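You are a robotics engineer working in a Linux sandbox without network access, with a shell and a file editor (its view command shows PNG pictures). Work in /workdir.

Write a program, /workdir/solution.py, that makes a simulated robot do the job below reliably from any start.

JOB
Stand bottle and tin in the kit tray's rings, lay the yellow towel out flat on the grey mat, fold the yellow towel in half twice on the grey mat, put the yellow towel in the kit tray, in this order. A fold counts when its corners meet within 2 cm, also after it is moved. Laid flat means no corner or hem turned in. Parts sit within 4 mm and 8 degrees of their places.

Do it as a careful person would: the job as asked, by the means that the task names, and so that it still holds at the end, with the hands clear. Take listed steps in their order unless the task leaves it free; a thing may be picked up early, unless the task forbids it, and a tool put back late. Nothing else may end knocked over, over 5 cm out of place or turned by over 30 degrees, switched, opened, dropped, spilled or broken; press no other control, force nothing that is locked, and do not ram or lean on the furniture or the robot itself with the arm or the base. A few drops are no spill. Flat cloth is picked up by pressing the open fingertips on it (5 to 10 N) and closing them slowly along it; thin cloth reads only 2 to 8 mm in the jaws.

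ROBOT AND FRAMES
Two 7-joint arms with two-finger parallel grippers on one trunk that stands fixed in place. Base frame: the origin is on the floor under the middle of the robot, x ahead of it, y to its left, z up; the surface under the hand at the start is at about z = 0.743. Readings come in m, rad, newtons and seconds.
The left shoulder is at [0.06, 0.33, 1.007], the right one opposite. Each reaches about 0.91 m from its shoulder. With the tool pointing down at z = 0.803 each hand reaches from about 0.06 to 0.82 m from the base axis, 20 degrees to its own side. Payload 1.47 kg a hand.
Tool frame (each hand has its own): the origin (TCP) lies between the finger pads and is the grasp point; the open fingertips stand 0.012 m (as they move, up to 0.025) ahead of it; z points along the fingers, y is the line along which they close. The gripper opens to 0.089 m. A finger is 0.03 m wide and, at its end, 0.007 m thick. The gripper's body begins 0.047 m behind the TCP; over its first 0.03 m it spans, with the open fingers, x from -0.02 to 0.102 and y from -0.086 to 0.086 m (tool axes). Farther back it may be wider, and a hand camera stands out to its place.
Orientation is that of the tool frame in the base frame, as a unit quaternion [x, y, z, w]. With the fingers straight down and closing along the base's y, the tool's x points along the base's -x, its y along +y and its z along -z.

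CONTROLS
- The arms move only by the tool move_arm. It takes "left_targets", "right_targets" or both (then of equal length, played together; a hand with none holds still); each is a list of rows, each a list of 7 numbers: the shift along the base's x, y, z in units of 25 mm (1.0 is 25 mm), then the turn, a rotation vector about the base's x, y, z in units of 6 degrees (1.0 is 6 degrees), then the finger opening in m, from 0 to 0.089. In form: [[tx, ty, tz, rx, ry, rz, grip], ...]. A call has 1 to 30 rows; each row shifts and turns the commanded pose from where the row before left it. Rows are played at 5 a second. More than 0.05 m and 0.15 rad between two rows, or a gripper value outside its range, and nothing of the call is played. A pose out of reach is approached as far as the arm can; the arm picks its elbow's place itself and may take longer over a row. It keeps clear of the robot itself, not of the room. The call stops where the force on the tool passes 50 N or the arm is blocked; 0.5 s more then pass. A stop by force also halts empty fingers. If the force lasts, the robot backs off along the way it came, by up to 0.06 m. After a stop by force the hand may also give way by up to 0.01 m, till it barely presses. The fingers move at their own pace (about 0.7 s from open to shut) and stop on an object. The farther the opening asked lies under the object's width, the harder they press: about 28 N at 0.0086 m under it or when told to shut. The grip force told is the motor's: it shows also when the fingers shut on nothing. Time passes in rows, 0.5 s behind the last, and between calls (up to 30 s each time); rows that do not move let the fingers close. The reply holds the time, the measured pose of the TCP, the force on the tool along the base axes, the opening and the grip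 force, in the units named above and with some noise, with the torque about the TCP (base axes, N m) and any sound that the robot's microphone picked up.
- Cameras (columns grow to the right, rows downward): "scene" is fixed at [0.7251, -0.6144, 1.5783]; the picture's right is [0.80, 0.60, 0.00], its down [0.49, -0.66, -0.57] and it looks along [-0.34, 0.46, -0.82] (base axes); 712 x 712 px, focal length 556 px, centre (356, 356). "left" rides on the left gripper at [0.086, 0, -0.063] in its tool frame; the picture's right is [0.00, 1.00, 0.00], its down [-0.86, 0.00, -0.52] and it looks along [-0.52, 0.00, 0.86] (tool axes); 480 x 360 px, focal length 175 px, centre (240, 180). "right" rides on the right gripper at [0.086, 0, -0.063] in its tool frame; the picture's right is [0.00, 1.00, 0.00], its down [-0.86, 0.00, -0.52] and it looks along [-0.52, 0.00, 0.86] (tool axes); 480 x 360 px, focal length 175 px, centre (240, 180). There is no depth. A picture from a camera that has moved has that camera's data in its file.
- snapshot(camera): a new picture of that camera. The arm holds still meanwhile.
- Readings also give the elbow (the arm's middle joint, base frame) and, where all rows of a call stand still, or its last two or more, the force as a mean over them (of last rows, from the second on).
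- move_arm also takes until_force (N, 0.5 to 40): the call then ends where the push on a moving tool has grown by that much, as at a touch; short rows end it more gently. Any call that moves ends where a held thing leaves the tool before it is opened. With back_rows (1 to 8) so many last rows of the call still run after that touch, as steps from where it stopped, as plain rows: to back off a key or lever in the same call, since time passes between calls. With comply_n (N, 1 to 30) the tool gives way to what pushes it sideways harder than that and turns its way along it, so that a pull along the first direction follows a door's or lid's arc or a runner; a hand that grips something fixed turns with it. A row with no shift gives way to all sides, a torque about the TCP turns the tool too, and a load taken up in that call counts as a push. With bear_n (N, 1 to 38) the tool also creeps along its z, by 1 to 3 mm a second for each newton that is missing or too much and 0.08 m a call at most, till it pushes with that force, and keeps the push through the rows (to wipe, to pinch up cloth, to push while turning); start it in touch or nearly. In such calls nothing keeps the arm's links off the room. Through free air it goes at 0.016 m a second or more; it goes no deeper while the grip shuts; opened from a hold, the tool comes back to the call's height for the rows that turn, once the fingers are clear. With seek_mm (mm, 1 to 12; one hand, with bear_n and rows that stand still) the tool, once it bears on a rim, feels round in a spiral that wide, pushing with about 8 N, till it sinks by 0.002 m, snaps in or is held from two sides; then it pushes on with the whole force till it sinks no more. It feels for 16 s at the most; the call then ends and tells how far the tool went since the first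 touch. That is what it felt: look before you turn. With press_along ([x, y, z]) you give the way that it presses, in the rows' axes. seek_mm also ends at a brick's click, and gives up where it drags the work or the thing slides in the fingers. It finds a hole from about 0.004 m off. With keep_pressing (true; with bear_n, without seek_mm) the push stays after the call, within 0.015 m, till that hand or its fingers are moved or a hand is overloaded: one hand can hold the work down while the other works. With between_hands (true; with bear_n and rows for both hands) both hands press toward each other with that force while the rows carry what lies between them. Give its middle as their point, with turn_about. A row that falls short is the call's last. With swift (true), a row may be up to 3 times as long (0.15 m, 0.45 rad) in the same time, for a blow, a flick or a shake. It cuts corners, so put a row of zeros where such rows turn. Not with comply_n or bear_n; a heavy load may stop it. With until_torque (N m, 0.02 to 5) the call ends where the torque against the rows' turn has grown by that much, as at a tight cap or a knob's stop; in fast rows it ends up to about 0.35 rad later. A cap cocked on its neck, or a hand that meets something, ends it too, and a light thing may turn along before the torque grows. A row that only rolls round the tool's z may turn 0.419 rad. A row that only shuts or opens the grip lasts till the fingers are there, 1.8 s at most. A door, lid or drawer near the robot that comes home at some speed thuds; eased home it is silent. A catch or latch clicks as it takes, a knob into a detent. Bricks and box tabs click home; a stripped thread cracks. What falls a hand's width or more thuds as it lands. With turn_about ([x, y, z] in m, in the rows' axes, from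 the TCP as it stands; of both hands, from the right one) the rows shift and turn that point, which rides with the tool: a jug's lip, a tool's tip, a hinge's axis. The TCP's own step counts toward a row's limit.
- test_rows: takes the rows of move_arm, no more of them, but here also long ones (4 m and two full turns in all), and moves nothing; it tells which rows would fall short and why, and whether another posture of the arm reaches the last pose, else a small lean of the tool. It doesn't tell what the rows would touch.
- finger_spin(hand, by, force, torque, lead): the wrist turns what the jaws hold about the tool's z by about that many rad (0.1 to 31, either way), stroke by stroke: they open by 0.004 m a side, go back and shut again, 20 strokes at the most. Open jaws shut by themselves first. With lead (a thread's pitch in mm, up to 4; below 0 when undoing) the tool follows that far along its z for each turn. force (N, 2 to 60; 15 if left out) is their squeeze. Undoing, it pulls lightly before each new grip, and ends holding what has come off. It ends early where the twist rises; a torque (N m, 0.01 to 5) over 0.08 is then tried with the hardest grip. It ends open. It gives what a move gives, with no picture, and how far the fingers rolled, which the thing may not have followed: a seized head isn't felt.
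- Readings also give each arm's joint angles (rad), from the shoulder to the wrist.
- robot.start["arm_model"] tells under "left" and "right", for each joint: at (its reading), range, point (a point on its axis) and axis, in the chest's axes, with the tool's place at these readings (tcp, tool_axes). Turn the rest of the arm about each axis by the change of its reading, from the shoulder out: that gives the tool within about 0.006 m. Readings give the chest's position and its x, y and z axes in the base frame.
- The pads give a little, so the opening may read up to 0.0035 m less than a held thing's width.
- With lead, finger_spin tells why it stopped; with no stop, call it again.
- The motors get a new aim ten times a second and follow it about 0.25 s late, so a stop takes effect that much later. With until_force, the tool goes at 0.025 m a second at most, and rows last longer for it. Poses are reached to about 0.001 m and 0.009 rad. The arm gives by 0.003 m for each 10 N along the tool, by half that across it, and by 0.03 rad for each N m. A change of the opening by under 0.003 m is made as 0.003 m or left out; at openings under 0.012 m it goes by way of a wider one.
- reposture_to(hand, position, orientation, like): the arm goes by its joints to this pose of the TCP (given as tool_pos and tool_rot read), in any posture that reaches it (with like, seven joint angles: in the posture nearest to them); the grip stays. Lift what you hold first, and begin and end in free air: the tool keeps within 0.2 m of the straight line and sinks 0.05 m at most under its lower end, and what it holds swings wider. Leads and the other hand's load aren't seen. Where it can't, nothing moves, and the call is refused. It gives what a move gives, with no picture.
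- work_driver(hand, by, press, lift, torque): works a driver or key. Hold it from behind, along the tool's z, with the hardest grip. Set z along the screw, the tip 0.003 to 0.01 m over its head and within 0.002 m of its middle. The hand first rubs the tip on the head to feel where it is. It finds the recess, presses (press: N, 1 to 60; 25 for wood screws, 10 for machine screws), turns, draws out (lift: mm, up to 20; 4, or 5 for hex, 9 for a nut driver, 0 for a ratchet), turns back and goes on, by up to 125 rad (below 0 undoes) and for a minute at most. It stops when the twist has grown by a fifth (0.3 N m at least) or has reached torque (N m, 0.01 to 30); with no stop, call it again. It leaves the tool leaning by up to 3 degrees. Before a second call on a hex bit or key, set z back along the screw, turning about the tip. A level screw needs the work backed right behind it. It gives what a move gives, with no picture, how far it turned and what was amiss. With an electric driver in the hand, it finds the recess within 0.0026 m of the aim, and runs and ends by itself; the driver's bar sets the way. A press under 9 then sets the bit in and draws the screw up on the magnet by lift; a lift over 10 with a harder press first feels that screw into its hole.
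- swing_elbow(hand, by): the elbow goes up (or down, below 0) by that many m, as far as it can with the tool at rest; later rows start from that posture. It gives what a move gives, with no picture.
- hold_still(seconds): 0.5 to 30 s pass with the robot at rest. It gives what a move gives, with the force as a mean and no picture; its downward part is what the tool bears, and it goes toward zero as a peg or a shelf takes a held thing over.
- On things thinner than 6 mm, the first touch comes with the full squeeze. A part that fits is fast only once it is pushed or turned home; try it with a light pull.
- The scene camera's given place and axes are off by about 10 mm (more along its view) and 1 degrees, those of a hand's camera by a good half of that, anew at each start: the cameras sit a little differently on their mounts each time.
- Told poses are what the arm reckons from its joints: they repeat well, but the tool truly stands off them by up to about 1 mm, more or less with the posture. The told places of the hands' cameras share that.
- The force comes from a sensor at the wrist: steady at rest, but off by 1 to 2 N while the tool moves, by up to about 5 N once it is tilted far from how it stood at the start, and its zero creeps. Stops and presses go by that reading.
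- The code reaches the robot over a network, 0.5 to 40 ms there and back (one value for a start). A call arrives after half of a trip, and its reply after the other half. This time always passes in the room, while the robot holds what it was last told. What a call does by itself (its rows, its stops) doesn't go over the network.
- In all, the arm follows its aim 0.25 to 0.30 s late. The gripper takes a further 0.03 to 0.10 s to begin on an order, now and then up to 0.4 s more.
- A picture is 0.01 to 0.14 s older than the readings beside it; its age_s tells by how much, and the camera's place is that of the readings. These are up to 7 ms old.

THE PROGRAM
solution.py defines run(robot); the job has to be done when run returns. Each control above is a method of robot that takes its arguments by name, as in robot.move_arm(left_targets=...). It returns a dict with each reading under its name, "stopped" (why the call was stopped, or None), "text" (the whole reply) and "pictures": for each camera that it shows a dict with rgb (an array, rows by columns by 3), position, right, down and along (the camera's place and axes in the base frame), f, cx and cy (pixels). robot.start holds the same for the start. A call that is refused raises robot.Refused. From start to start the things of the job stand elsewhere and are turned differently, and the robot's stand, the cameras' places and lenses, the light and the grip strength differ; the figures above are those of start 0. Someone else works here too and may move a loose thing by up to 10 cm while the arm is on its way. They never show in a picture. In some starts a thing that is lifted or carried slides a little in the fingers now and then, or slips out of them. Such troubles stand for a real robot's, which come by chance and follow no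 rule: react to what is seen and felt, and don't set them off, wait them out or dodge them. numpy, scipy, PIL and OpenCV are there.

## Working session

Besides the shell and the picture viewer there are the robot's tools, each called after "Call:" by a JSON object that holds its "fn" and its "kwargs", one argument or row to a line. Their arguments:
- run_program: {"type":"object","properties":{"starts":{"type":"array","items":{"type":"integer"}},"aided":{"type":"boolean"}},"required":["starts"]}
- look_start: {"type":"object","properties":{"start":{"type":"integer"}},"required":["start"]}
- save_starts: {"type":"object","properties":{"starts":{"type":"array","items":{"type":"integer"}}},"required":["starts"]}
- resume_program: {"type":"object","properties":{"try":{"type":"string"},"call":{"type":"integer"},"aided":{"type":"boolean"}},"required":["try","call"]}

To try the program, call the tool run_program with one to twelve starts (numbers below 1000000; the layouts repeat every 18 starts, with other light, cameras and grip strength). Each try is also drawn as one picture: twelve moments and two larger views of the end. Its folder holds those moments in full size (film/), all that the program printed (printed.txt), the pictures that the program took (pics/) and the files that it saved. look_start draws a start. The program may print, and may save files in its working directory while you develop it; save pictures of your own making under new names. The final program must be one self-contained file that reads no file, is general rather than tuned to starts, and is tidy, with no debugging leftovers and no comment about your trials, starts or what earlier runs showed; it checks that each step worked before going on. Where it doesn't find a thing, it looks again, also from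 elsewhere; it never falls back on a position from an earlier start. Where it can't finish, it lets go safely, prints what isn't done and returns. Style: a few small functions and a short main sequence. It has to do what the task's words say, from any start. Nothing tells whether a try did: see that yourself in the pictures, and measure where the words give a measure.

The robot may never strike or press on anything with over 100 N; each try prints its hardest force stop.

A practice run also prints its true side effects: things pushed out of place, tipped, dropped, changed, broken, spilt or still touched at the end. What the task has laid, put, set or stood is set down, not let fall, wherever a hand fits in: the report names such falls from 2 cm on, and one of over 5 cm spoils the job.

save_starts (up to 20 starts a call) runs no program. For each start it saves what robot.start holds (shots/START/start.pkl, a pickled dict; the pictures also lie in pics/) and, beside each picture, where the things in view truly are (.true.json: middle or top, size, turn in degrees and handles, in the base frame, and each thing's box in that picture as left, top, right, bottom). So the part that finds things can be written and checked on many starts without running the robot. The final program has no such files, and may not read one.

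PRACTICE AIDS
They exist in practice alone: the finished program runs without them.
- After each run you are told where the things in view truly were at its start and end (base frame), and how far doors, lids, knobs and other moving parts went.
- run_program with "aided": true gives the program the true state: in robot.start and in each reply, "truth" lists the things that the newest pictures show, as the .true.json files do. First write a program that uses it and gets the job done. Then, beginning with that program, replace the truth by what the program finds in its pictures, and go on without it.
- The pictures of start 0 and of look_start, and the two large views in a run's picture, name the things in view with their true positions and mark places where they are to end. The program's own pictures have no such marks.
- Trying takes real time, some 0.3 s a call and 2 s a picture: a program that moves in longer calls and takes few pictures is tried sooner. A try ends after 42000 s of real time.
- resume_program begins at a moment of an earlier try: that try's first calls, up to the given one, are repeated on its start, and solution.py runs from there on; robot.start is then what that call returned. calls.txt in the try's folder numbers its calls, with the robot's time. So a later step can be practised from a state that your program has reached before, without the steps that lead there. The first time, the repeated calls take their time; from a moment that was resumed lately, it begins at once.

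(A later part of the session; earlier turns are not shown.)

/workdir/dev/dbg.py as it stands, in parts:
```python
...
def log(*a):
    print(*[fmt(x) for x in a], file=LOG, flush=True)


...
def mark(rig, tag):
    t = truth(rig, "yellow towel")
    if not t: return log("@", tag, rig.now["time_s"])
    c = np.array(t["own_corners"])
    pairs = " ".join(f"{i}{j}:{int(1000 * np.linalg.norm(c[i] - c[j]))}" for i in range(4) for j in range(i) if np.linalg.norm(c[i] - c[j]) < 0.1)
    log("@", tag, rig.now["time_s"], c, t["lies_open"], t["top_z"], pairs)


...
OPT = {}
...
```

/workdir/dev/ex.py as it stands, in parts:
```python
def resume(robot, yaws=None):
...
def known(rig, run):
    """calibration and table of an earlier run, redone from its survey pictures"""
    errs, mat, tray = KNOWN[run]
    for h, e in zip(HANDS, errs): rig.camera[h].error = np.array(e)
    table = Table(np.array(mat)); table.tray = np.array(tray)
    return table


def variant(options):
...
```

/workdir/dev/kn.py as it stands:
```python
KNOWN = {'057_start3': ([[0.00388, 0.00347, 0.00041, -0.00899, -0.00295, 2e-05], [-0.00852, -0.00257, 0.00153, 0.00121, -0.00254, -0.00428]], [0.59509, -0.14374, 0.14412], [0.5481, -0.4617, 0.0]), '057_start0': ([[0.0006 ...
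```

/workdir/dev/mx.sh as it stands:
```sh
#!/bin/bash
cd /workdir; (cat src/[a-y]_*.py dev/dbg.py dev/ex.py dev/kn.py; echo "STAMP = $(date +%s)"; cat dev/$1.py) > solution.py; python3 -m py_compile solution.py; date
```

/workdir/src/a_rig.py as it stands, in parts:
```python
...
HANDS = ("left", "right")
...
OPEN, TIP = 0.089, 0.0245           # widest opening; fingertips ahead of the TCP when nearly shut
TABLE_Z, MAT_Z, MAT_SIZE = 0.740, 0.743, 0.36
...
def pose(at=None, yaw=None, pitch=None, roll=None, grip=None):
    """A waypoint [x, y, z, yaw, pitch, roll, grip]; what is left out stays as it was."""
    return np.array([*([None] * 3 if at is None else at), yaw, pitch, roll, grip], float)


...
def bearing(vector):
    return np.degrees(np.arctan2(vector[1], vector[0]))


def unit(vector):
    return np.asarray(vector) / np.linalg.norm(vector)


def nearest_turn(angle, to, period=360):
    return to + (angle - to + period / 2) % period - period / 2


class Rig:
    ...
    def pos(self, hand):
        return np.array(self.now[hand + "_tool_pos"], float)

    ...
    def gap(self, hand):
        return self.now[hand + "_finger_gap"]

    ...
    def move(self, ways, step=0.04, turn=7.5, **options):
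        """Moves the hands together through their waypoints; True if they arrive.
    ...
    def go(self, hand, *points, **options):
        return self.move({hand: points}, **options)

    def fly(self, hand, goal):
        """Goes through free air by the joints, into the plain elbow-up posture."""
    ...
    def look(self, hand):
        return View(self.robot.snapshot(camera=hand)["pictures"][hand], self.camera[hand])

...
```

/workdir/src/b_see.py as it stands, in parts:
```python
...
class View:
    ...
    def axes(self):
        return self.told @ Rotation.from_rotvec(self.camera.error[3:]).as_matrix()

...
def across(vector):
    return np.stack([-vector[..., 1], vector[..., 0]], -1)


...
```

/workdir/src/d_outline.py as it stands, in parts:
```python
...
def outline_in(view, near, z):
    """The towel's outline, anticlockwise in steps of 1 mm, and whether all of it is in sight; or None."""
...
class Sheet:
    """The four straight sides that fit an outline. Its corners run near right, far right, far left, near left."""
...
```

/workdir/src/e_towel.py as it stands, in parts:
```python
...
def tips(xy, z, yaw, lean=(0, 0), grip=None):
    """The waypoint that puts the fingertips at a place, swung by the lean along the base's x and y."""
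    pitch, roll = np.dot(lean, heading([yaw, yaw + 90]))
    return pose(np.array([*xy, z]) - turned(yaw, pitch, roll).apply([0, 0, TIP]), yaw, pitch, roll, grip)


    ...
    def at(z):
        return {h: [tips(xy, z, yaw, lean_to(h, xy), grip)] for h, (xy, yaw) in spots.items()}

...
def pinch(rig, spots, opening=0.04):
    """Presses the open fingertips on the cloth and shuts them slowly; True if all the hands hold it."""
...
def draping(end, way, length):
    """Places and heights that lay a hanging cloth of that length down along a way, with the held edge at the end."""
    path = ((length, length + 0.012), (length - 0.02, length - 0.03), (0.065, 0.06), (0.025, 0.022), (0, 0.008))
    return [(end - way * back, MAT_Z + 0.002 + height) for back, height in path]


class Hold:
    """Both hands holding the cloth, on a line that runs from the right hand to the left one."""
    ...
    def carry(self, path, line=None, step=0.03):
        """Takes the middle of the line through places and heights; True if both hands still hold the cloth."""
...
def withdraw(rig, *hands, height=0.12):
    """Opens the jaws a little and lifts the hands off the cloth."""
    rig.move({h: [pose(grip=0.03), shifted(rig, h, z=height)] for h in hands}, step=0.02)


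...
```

View /tmp/a.png

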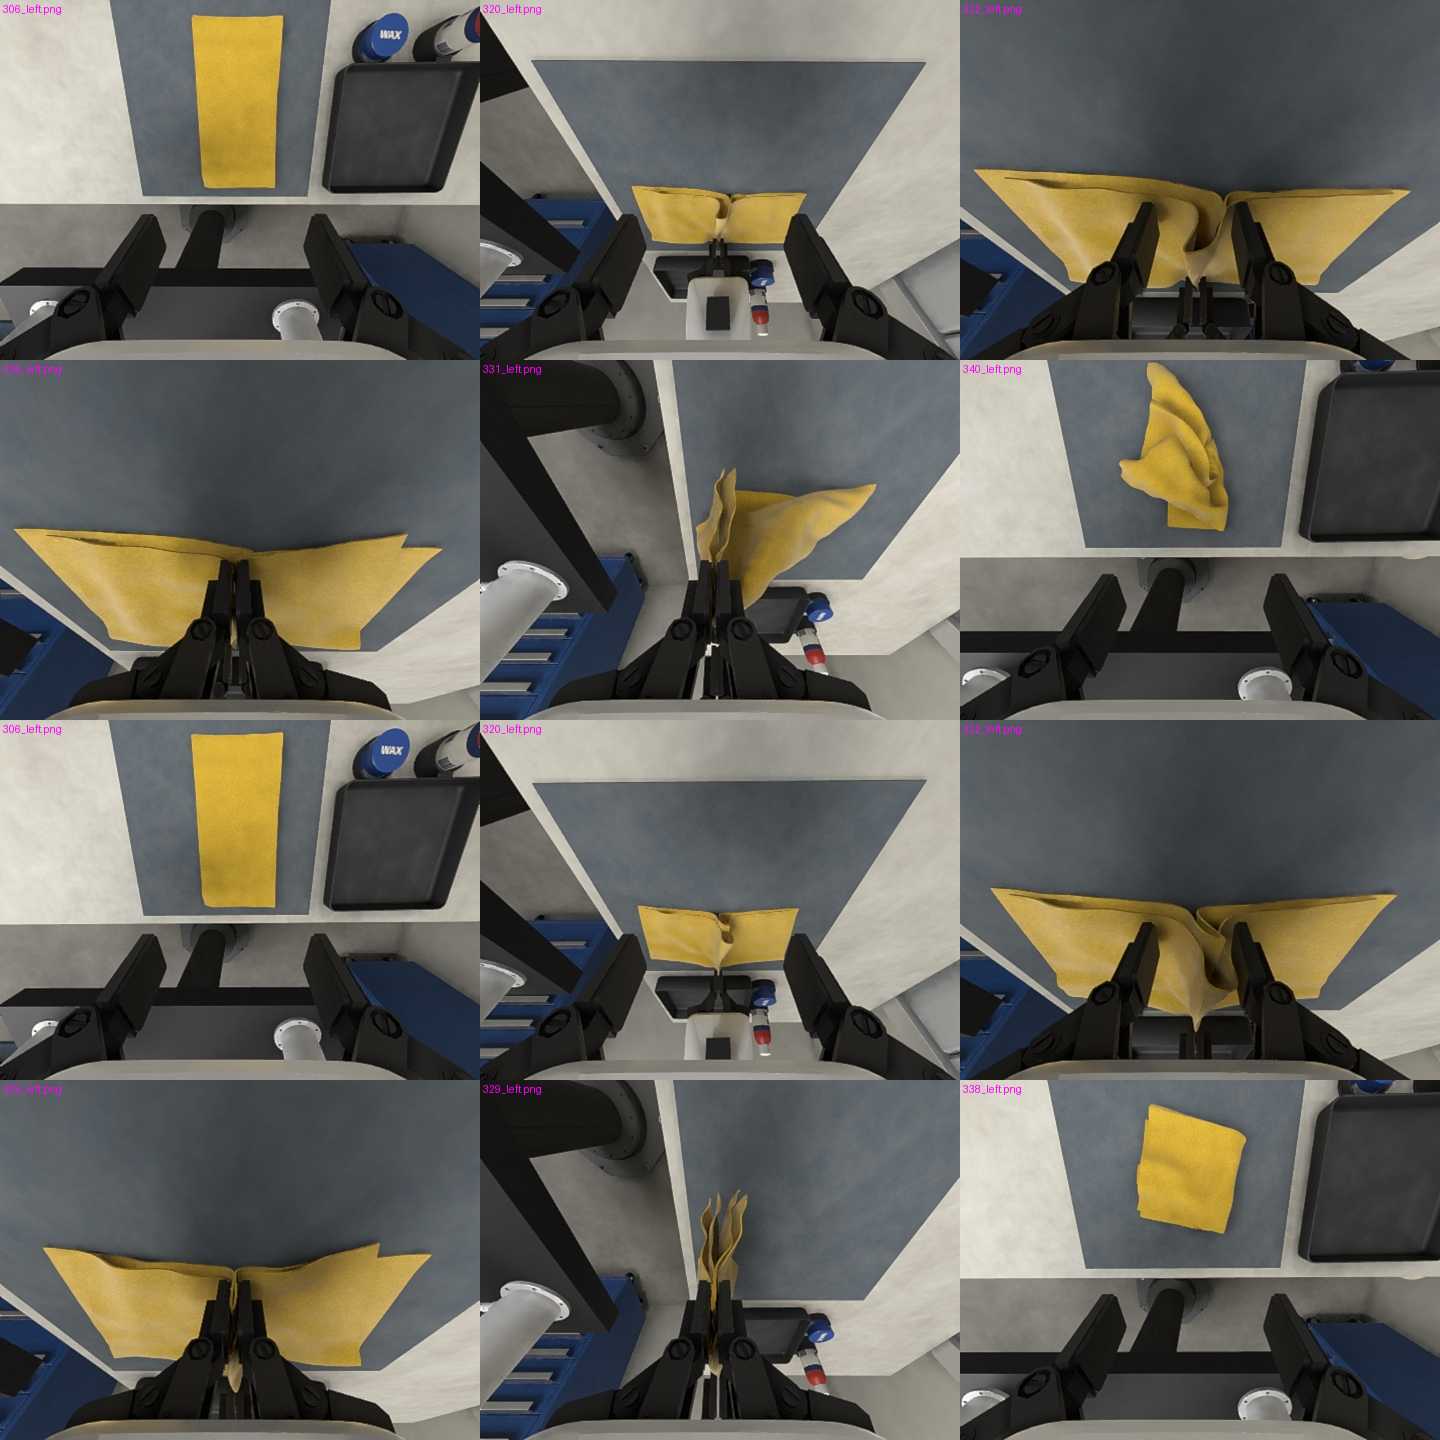

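```bash
cd /workdir
for r in 011 012 013 014 015 016 017 018 019 020 021 022 023 027 028 029 030 031 032 033 034 035 036; do for d in runs/${r}_*; do echo "$d: $(grep -o "{'[0-9][0-9]'.*}" $d/printed.txt | tail -1 | tr -d "' ") $(grep -o 'gap [.0-9]*' $d/printed.txt | tail -4 | tr '\n' ' ')"; done; done 2>/dev/null | cut -c1-150; cat dev/x5.py dev/x7.py dev/x9.py | cut -c1-220; grep -n "00[0-9] .*s " runs/059_start3/calls.txt | head -0; awk '$2>338 && $2<345' runs/060_start3/calls.txt
```

```text
runs/011_start0:  gap 0.0024 gap 0.0024 gap 0.0024 gap 0.0024 
runs/012_start0:  gap 0.0 gap 0.0015 gap 0.0 gap 0.0015 
runs/013_start0:  gap 0.0027 gap 0.0024 gap 0.0027 gap 0.0024 
runs/014_start0:  gap 0.0444 gap 0.0056 gap 0.0887 gap 0.0053 
runs/015_start0:  gap 0.0887 gap 0.0036 gap 0.0887 gap 0.0036 
runs/016_start0:  gap 0.0024 gap 0.0024 
runs/017_start0: {21:7,30:9} gap 0.0024 gap 0.0024 gap 0.0024 gap 0.0024 
runs/018_start0: {10:14} gap 0.0503 gap 0.002 gap 0.002 gap 0.002 
runs/019_start0: {10:20,20:12,21:10} gap 0.0449 gap 0.0027 gap 0.0027 
runs/020_start0:  gap 0.0077 gap 0.0109 gap 0.0071 gap 0.0109 
runs/021_start0: {21:18,30:32} gap 0.0405 gap 0.0405 gap 0.0027 gap 0.0032 
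runs/022_start0: {10:16,20:68,21:56} gap 0.0024 gap 0.002 gap 0.0024 gap 0.002 
runs/023_start0:  
runs/027_start0: {10:11,20:37,21:37,30:43,31:50,32:33} gap 0.0024 gap 0.0024 gap 0.0024 gap 0.0032 
runs/028_start0: {21:45,30:8} gap 0.0032 gap 0.0032 gap 0.0032 gap 0.0032 
runs/029_start0: {21:13,30:6} gap 0.0396 gap 0.002 gap 0.002 gap 0.002 
runs/030_start0: {21:40,30:8} 
runs/031_start0: {10:10,32:89} gap 0.0015 gap 0.002 gap 0.0015 gap 0.002 
runs/032_start0: {21:33,30:31} gap 0.0399 gap 0.0024 gap 0.0 gap 0.002 
runs/033_start0: {21:17,30:11} 
runs/034_start0: {10:27,20:36,21:23,30:34,31:26,32:8} gap 0.0048 gap 0.002 gap 0.0044 gap 0.002 
runs/035_start0: {21:7,30:10} gap 0.0408 gap 0.0405 gap 0.0405 gap 0.0405 
runs/036_start0: {10:10,20:23,21:19,30:4,31:6,32:20} gap 0.0048 gap 0.002 gap 0.0053 gap 0.002 
def run(robot):
    rig = resume(robot); known0(rig)
    y = -0.0925; xe = 0.322; xs = 0.470
    def edge():
        ys = y + np.array([-0.03, -0.015, 0, 0.015, 0.03])
        e = xe - edges(rig.look("left"), np.c_[np.full(5, xe), ys], np.array([[-1.0, 0]]), 0.7445, 0.025, yellowness)
        print("edge", fmt(e)); return np.median(e)
    rig.go("right", tip_pose([xs - 0.012, y], 0.746 + 0.015, -180, 18, 0), step=0.01, turn=4)
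    e = edge()
    xl = e - 0.015 + 0.008
    L = tip_pose([xl, y], 0.7445, 0, 0, 0.04)
    rig.go("left", L + up(dz=0.02), L + up(dz=0.002), step=0.016)
    still(rig, {"left": [0.04] * 4}, bear_n=7)
    say(rig, "press"); rig.look("left")
    still(rig, {"left": [0.031, 0.022, 0.013, 0, 0]}, bear_n=7)
    say(rig, "shut"); corners(rig); rig.look("left")
    def both(dy, dz):
        return tip_pose([xl, y + dy], 0.746 + dz, 0, 0, 0), tip_pose([xs - 0.012, y + dy], 0.746 + dz, -180, 6, 0)
    def path(ps): return dict(zip(HANDS, zip(*[both(*p) for p in ps])))
    rig.move(path(((0, 0.03), (0, 0.08), (0.03, 0.157), (0.06, 0.157))), step=0.03)
    say(rig, "up"); corners(rig); rig.look("left")
    rig.move(path(((0.04, 0.13), (-0.04, 0.062), (-0.08, 0.022), (-0.105, 0.009))), step=0.025)
    say(rig, "down"); corners(rig)
    still(rig, {h: [0.03] for h in HANDS})
    rig.move({h: [pose(rig.pos(h) + [-0.01 * SIDE[h], -0.01, 0.03]), pose(rig.pos(h) + [-0.03 * SIDE[h], -0.01, 0.1])] for h in HANDS})
    rig.park("left")
    rig.go("right", pose([0.40, y - 0.05, 0.87], -180, -10, 0, OPEN))
    corners(rig, "end"); rig.look("right")
def run(robot):
    rig = resume(robot); known0(rig)
    y = -0.0925; xe = 0.3257; xs = 0.470
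    xr = xs - 0.028
    rig.go("left", tip_pose([xe + 0.0, y], 0.80, 0, 0, OPEN))
    for dx, dz, p in ((0.01, 0.012, 18), (0.02, 0.015, 18), (0.03, 0.02, 18), (0.03, 0.04, 18), (0.01, 0.04, 10), (0, 0.012, 5)):
        rig.go("right", tip_pose([xr + dx, y], 0.746 + dz, -180, p, 0), step=0.01, turn=4)
        corners(rig); rig.look("left")
def slide(rig, hand, shift, count, grip, **options):
    rig.now = rig.robot.move_arm(**{hand + "_targets": [[*(np.array(shift) / count / 0.025).tolist(), 0, 0, 0, 0, grip]] * count}, **options)


def run(robot):
    rig = resume(robot); known0(rig)
    y = -0.0925; xe = 0.3257; xs = 0.470
    xr = xs - 0.035
    R = tip_pose([xr, y], 0.746, -180, 0, 0.04)
    rig.go("right", R + up(dz=0.03))
    rig.fly("left", tip_pose([xe - 0.03, y + 0.2], 0.85, 0, 12, OPEN))
    rig.go("left", tip_pose([xe - 0.02, y], 0.78, 0, 12, OPEN))
    rig.go("right", R + up(dz=0.003), step=0.016); rig.look("left")
    still(rig, {"right": [0.04] * 4}, bear_n=5)
    for k in range(3):
        slide(rig, "right", [0.008, 0], 2, 0.04, bear_n=5, keep_pressing=True)
        say(rig, "drag", ["right"]); corners(rig); rig.look("left")
    slide(rig, "right", [-0.024, 0], 6, 0.04, bear_n=5, keep_pressing=True)
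    say(rig, "back", ["right"]); corners(rig); rig.look("left")
261 338.5 s move_arm
262 338.5 s snapshot
263 339.6 s reposture_to
264 340.4 s move_arm
265 340.4 s snapshot
266 340.5 s snapshot
267 342.6 s reposture_to
268 343.3 s move_arm
```

```bash
cd /workdir && cat > dev/y3.py <<'E'
def fold_slide(rig, table, sheet):
    O = OPT
    way = across(unit(sheet.near - sheet.far))
    line, place = nearest_turn(bearing(-way), 90), sheet.right - 0.012 * way
    def L(xy, z, lean, grip=None): return tips(xy, z, line + 180, lean * way, grip)
    def R(xy, z, lean): return tips(xy, z, line - 360, -lean * way)
    rig.fly("left", L(sheet.left - 0.06 * way, 0.86, 10, OPEN))
    rig.fly("right", tips(place, 0.88, line - 360, grip=0.04))
    pinch(rig, {"right": (place, line - 360)}, O["g"])
    mark(rig, "pinched")
    a = place + O["pull1"] * way
    rig.go("right", R(place, O["up"], 0), R(a, O["up"], O["sr"]), step=0.01, turn=4)
    b = a - O["d0"] * way
    rig.go("left", L(b - 0.03 * way, 0.82, O["sl"], 0.04), L(b, 0.80, O["sl"]), step=0.025)
    mark(rig, "arched"); rig.look("left")
    rig.go("left", L(b, O["z"], O["sl"]), *[pose(grip=g) for g in np.linspace(0.04, O["gap"], 4)[1:]], step=0.016)
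    mark(rig, "closed"); rig.look("left")
    a = a + O["pull2"] * way
    rig.move({"left": [L(a - O["d1"] * way, O["z"], 8)], "right": [R(a, O["up"], 8)]}, step=0.008)
    mark(rig, "slid"); rig.look("left")
    rig.go("left", pose(grip=0), pose())
    log("clamp", rig.gap("left"), rig.gap("right"))
    hold = Hold(rig, 8)
    path = draping(table.at(0.02, -0.03), table.axes[:, 0], 0.155)
    hold.carry([(hold.middle, 0.83), (hold.middle, path[0][1])])
    hold.carry(path[:1], table.turn + 90)
    mark(rig, "hanging"); rig.look("left")
    hold.carry(path[1:], step=0.025)
    withdraw(rig, *HANDS)


def run(robot):
    variant([dict(g=0.04, pull1=0.0, up=0.753, sr=14, sl=20, d0=0.055, z=0.757, gap=0.014, pull2=0.03, d1=0.118)])
    rig = resume(robot); table = known(rig, "057_start3")
    sheet = Sheet(outline_in(rig.look("left"), table.middle, MAT_Z + 0.003)[0])
    fold_slide(rig, table, sheet)
    mark(rig, "RESULT")
    rig.go("left", pose(rig.pos("left") + [0, -0.04, 0.02], grip=OPEN)); rig.look("left")
E
cat > dev/last.py <<'E'
"""last.py runs hand n cols width [x0 y0 x1 y1]"""
import sys,glob,os
from PIL import Image, ImageDraw
runs=sys.argv[1].split(','); hand=sys.argv[2]; n,cols,w=map(int,sys.argv[3:6]); box=tuple(map(int,sys.argv[6:10])) or (0,0,480,360)
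fs=[]
for r in runs:
    for d in sorted(glob.glob(f'/workdir/runs/{r}*')):
        fs+=sorted([f for f in glob.glob(d+f'/pics/*_{hand}.png') if 'scene' not in f],key=lambda f:int(os.path.basename(f).split('_')[0]))[-n:]
h=w*(box[3]-box[1])//(box[2]-box[0])
S=Image.new("RGB",(cols*w,h*((len(fs)+cols-1)//cols)))
for i,f in enumerate(fs):
    S.paste(Image.open(f).crop(box).resize((w,h),Image.BICUBIC),((i%cols)*w,(i//cols)*h))
    ImageDraw.Draw(S).text(((i%cols)*w+3,(i//cols)*h+3),f.split('/')[-3]+' '+os.path.basename(f),fill=(255,0,255))
if os.path.exists('/tmp/a.png'): os.remove('/tmp/a.png')
S.save('/tmp/a.png')
E
dev/mx.sh y3
```

```text
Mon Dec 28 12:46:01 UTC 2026
```

Call:
{"fn": "resume_program", "kwargs": {
  "try": "060_start3",
  "call": 264,
  "aided": true
}}

```text
start 3: the program ran to its end; ended at 397 s after 33 calls; force stops 0; side effects: none; picture: runs/061_start3/film.png
truly, at the start (base frame, m): polish bottle middle [0.846, -0.016, 0.801], turned 137.0 degrees; wax tin middle [0.715, 0.279, 0.76], turned -62.0 degrees; yellow towel middle [0.551, 0.187, 0.758], its own corners [[0.512, 0.303, 0.741], [0.544, 0.19, 0.741], [0.454, 0.096, 0.741], [0.655, 0.164, 0.741]], 31% lying open; grey mat top [0.595, -0.145, 0.743], turned -90.0 degrees; kit tray top [0.548, -0.463, 0.744], turned -90.0 degrees; kit tray middle [0.581, -0.463, 0.757], turned -90.0 degrees
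truly, at the end (base frame, m): polish bottle middle [0.694, -0.504, 0.805], turned 120.0 degrees; wax tin middle [0.693, -0.402, 0.764], turned -93.0 degrees; yellow towel middle [0.542, -0.193, 0.752], its own corners [[0.496, -0.087, 0.744], [0.503, -0.196, 0.744], [0.507, -0.259, 0.744], [0.502, -0.095, 0.744]], 32% lying open; grey mat top [0.595, -0.145, 0.743], turned -90.0 degrees; kit tray top [0.548, -0.461, 0.744], turned -89.0 degrees; kit tray middle [0.58, -0.46, 0.757], turned -89.0 degrees
```

```bash
cd /workdir; cut -c1-190 $(ls -d runs/* | tail -1)/log.txt; python3 dev/last.py 061 left 5 3 400 60 60 420 330
```

```text
OPT 0 {'g': 0.04, 'pull1': 0.0, 'up': 0.753, 'sr': 14, 'sl': 20, 'd0': 0.055, 'z': 0.757, 'gap': 0.014, 'pull2': 0.03, 'd1': 0.118} 12:48:38
pinch [[right .008]]
@ pinched 362.7 [[.442 -.112 .746] [.44 -.105 .744] [.738 -.108 .746] [.728 -.107 .746]] .47 .778 10:7 32:10
@ arched 366.4 [[.442 -.11 .746] [.44 -.105 .744] [.737 -.11 .746] [.726 -.108 .746]] .48 .767 10:5 32:11
@ closed 378.6 [[.443 -.11 .746] [.44 -.105 .744] [.737 -.11 .746] [.725 -.108 .746]] .48 .765 10:6 32:12
@ slid 380.5 [[.463 -.117 .746] [.45 -.11 .745] [.723 -.124 .746] [.709 -.122 .746]] .46 .775 10:14 32:14
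clamp .0032 .002
@ hanging 390.0 [[.455 -.098 .782] [.503 -.197 .744] [.507 -.258 .746] [.481 -.091 .788]] .14 .93 21:61 30:27
@ RESULT 395.2 [[.496 -.087 .744] [.503 -.196 .744] [.507 -.259 .744] [.502 -.095 .744]] .32 .774 21:63 30:10
```

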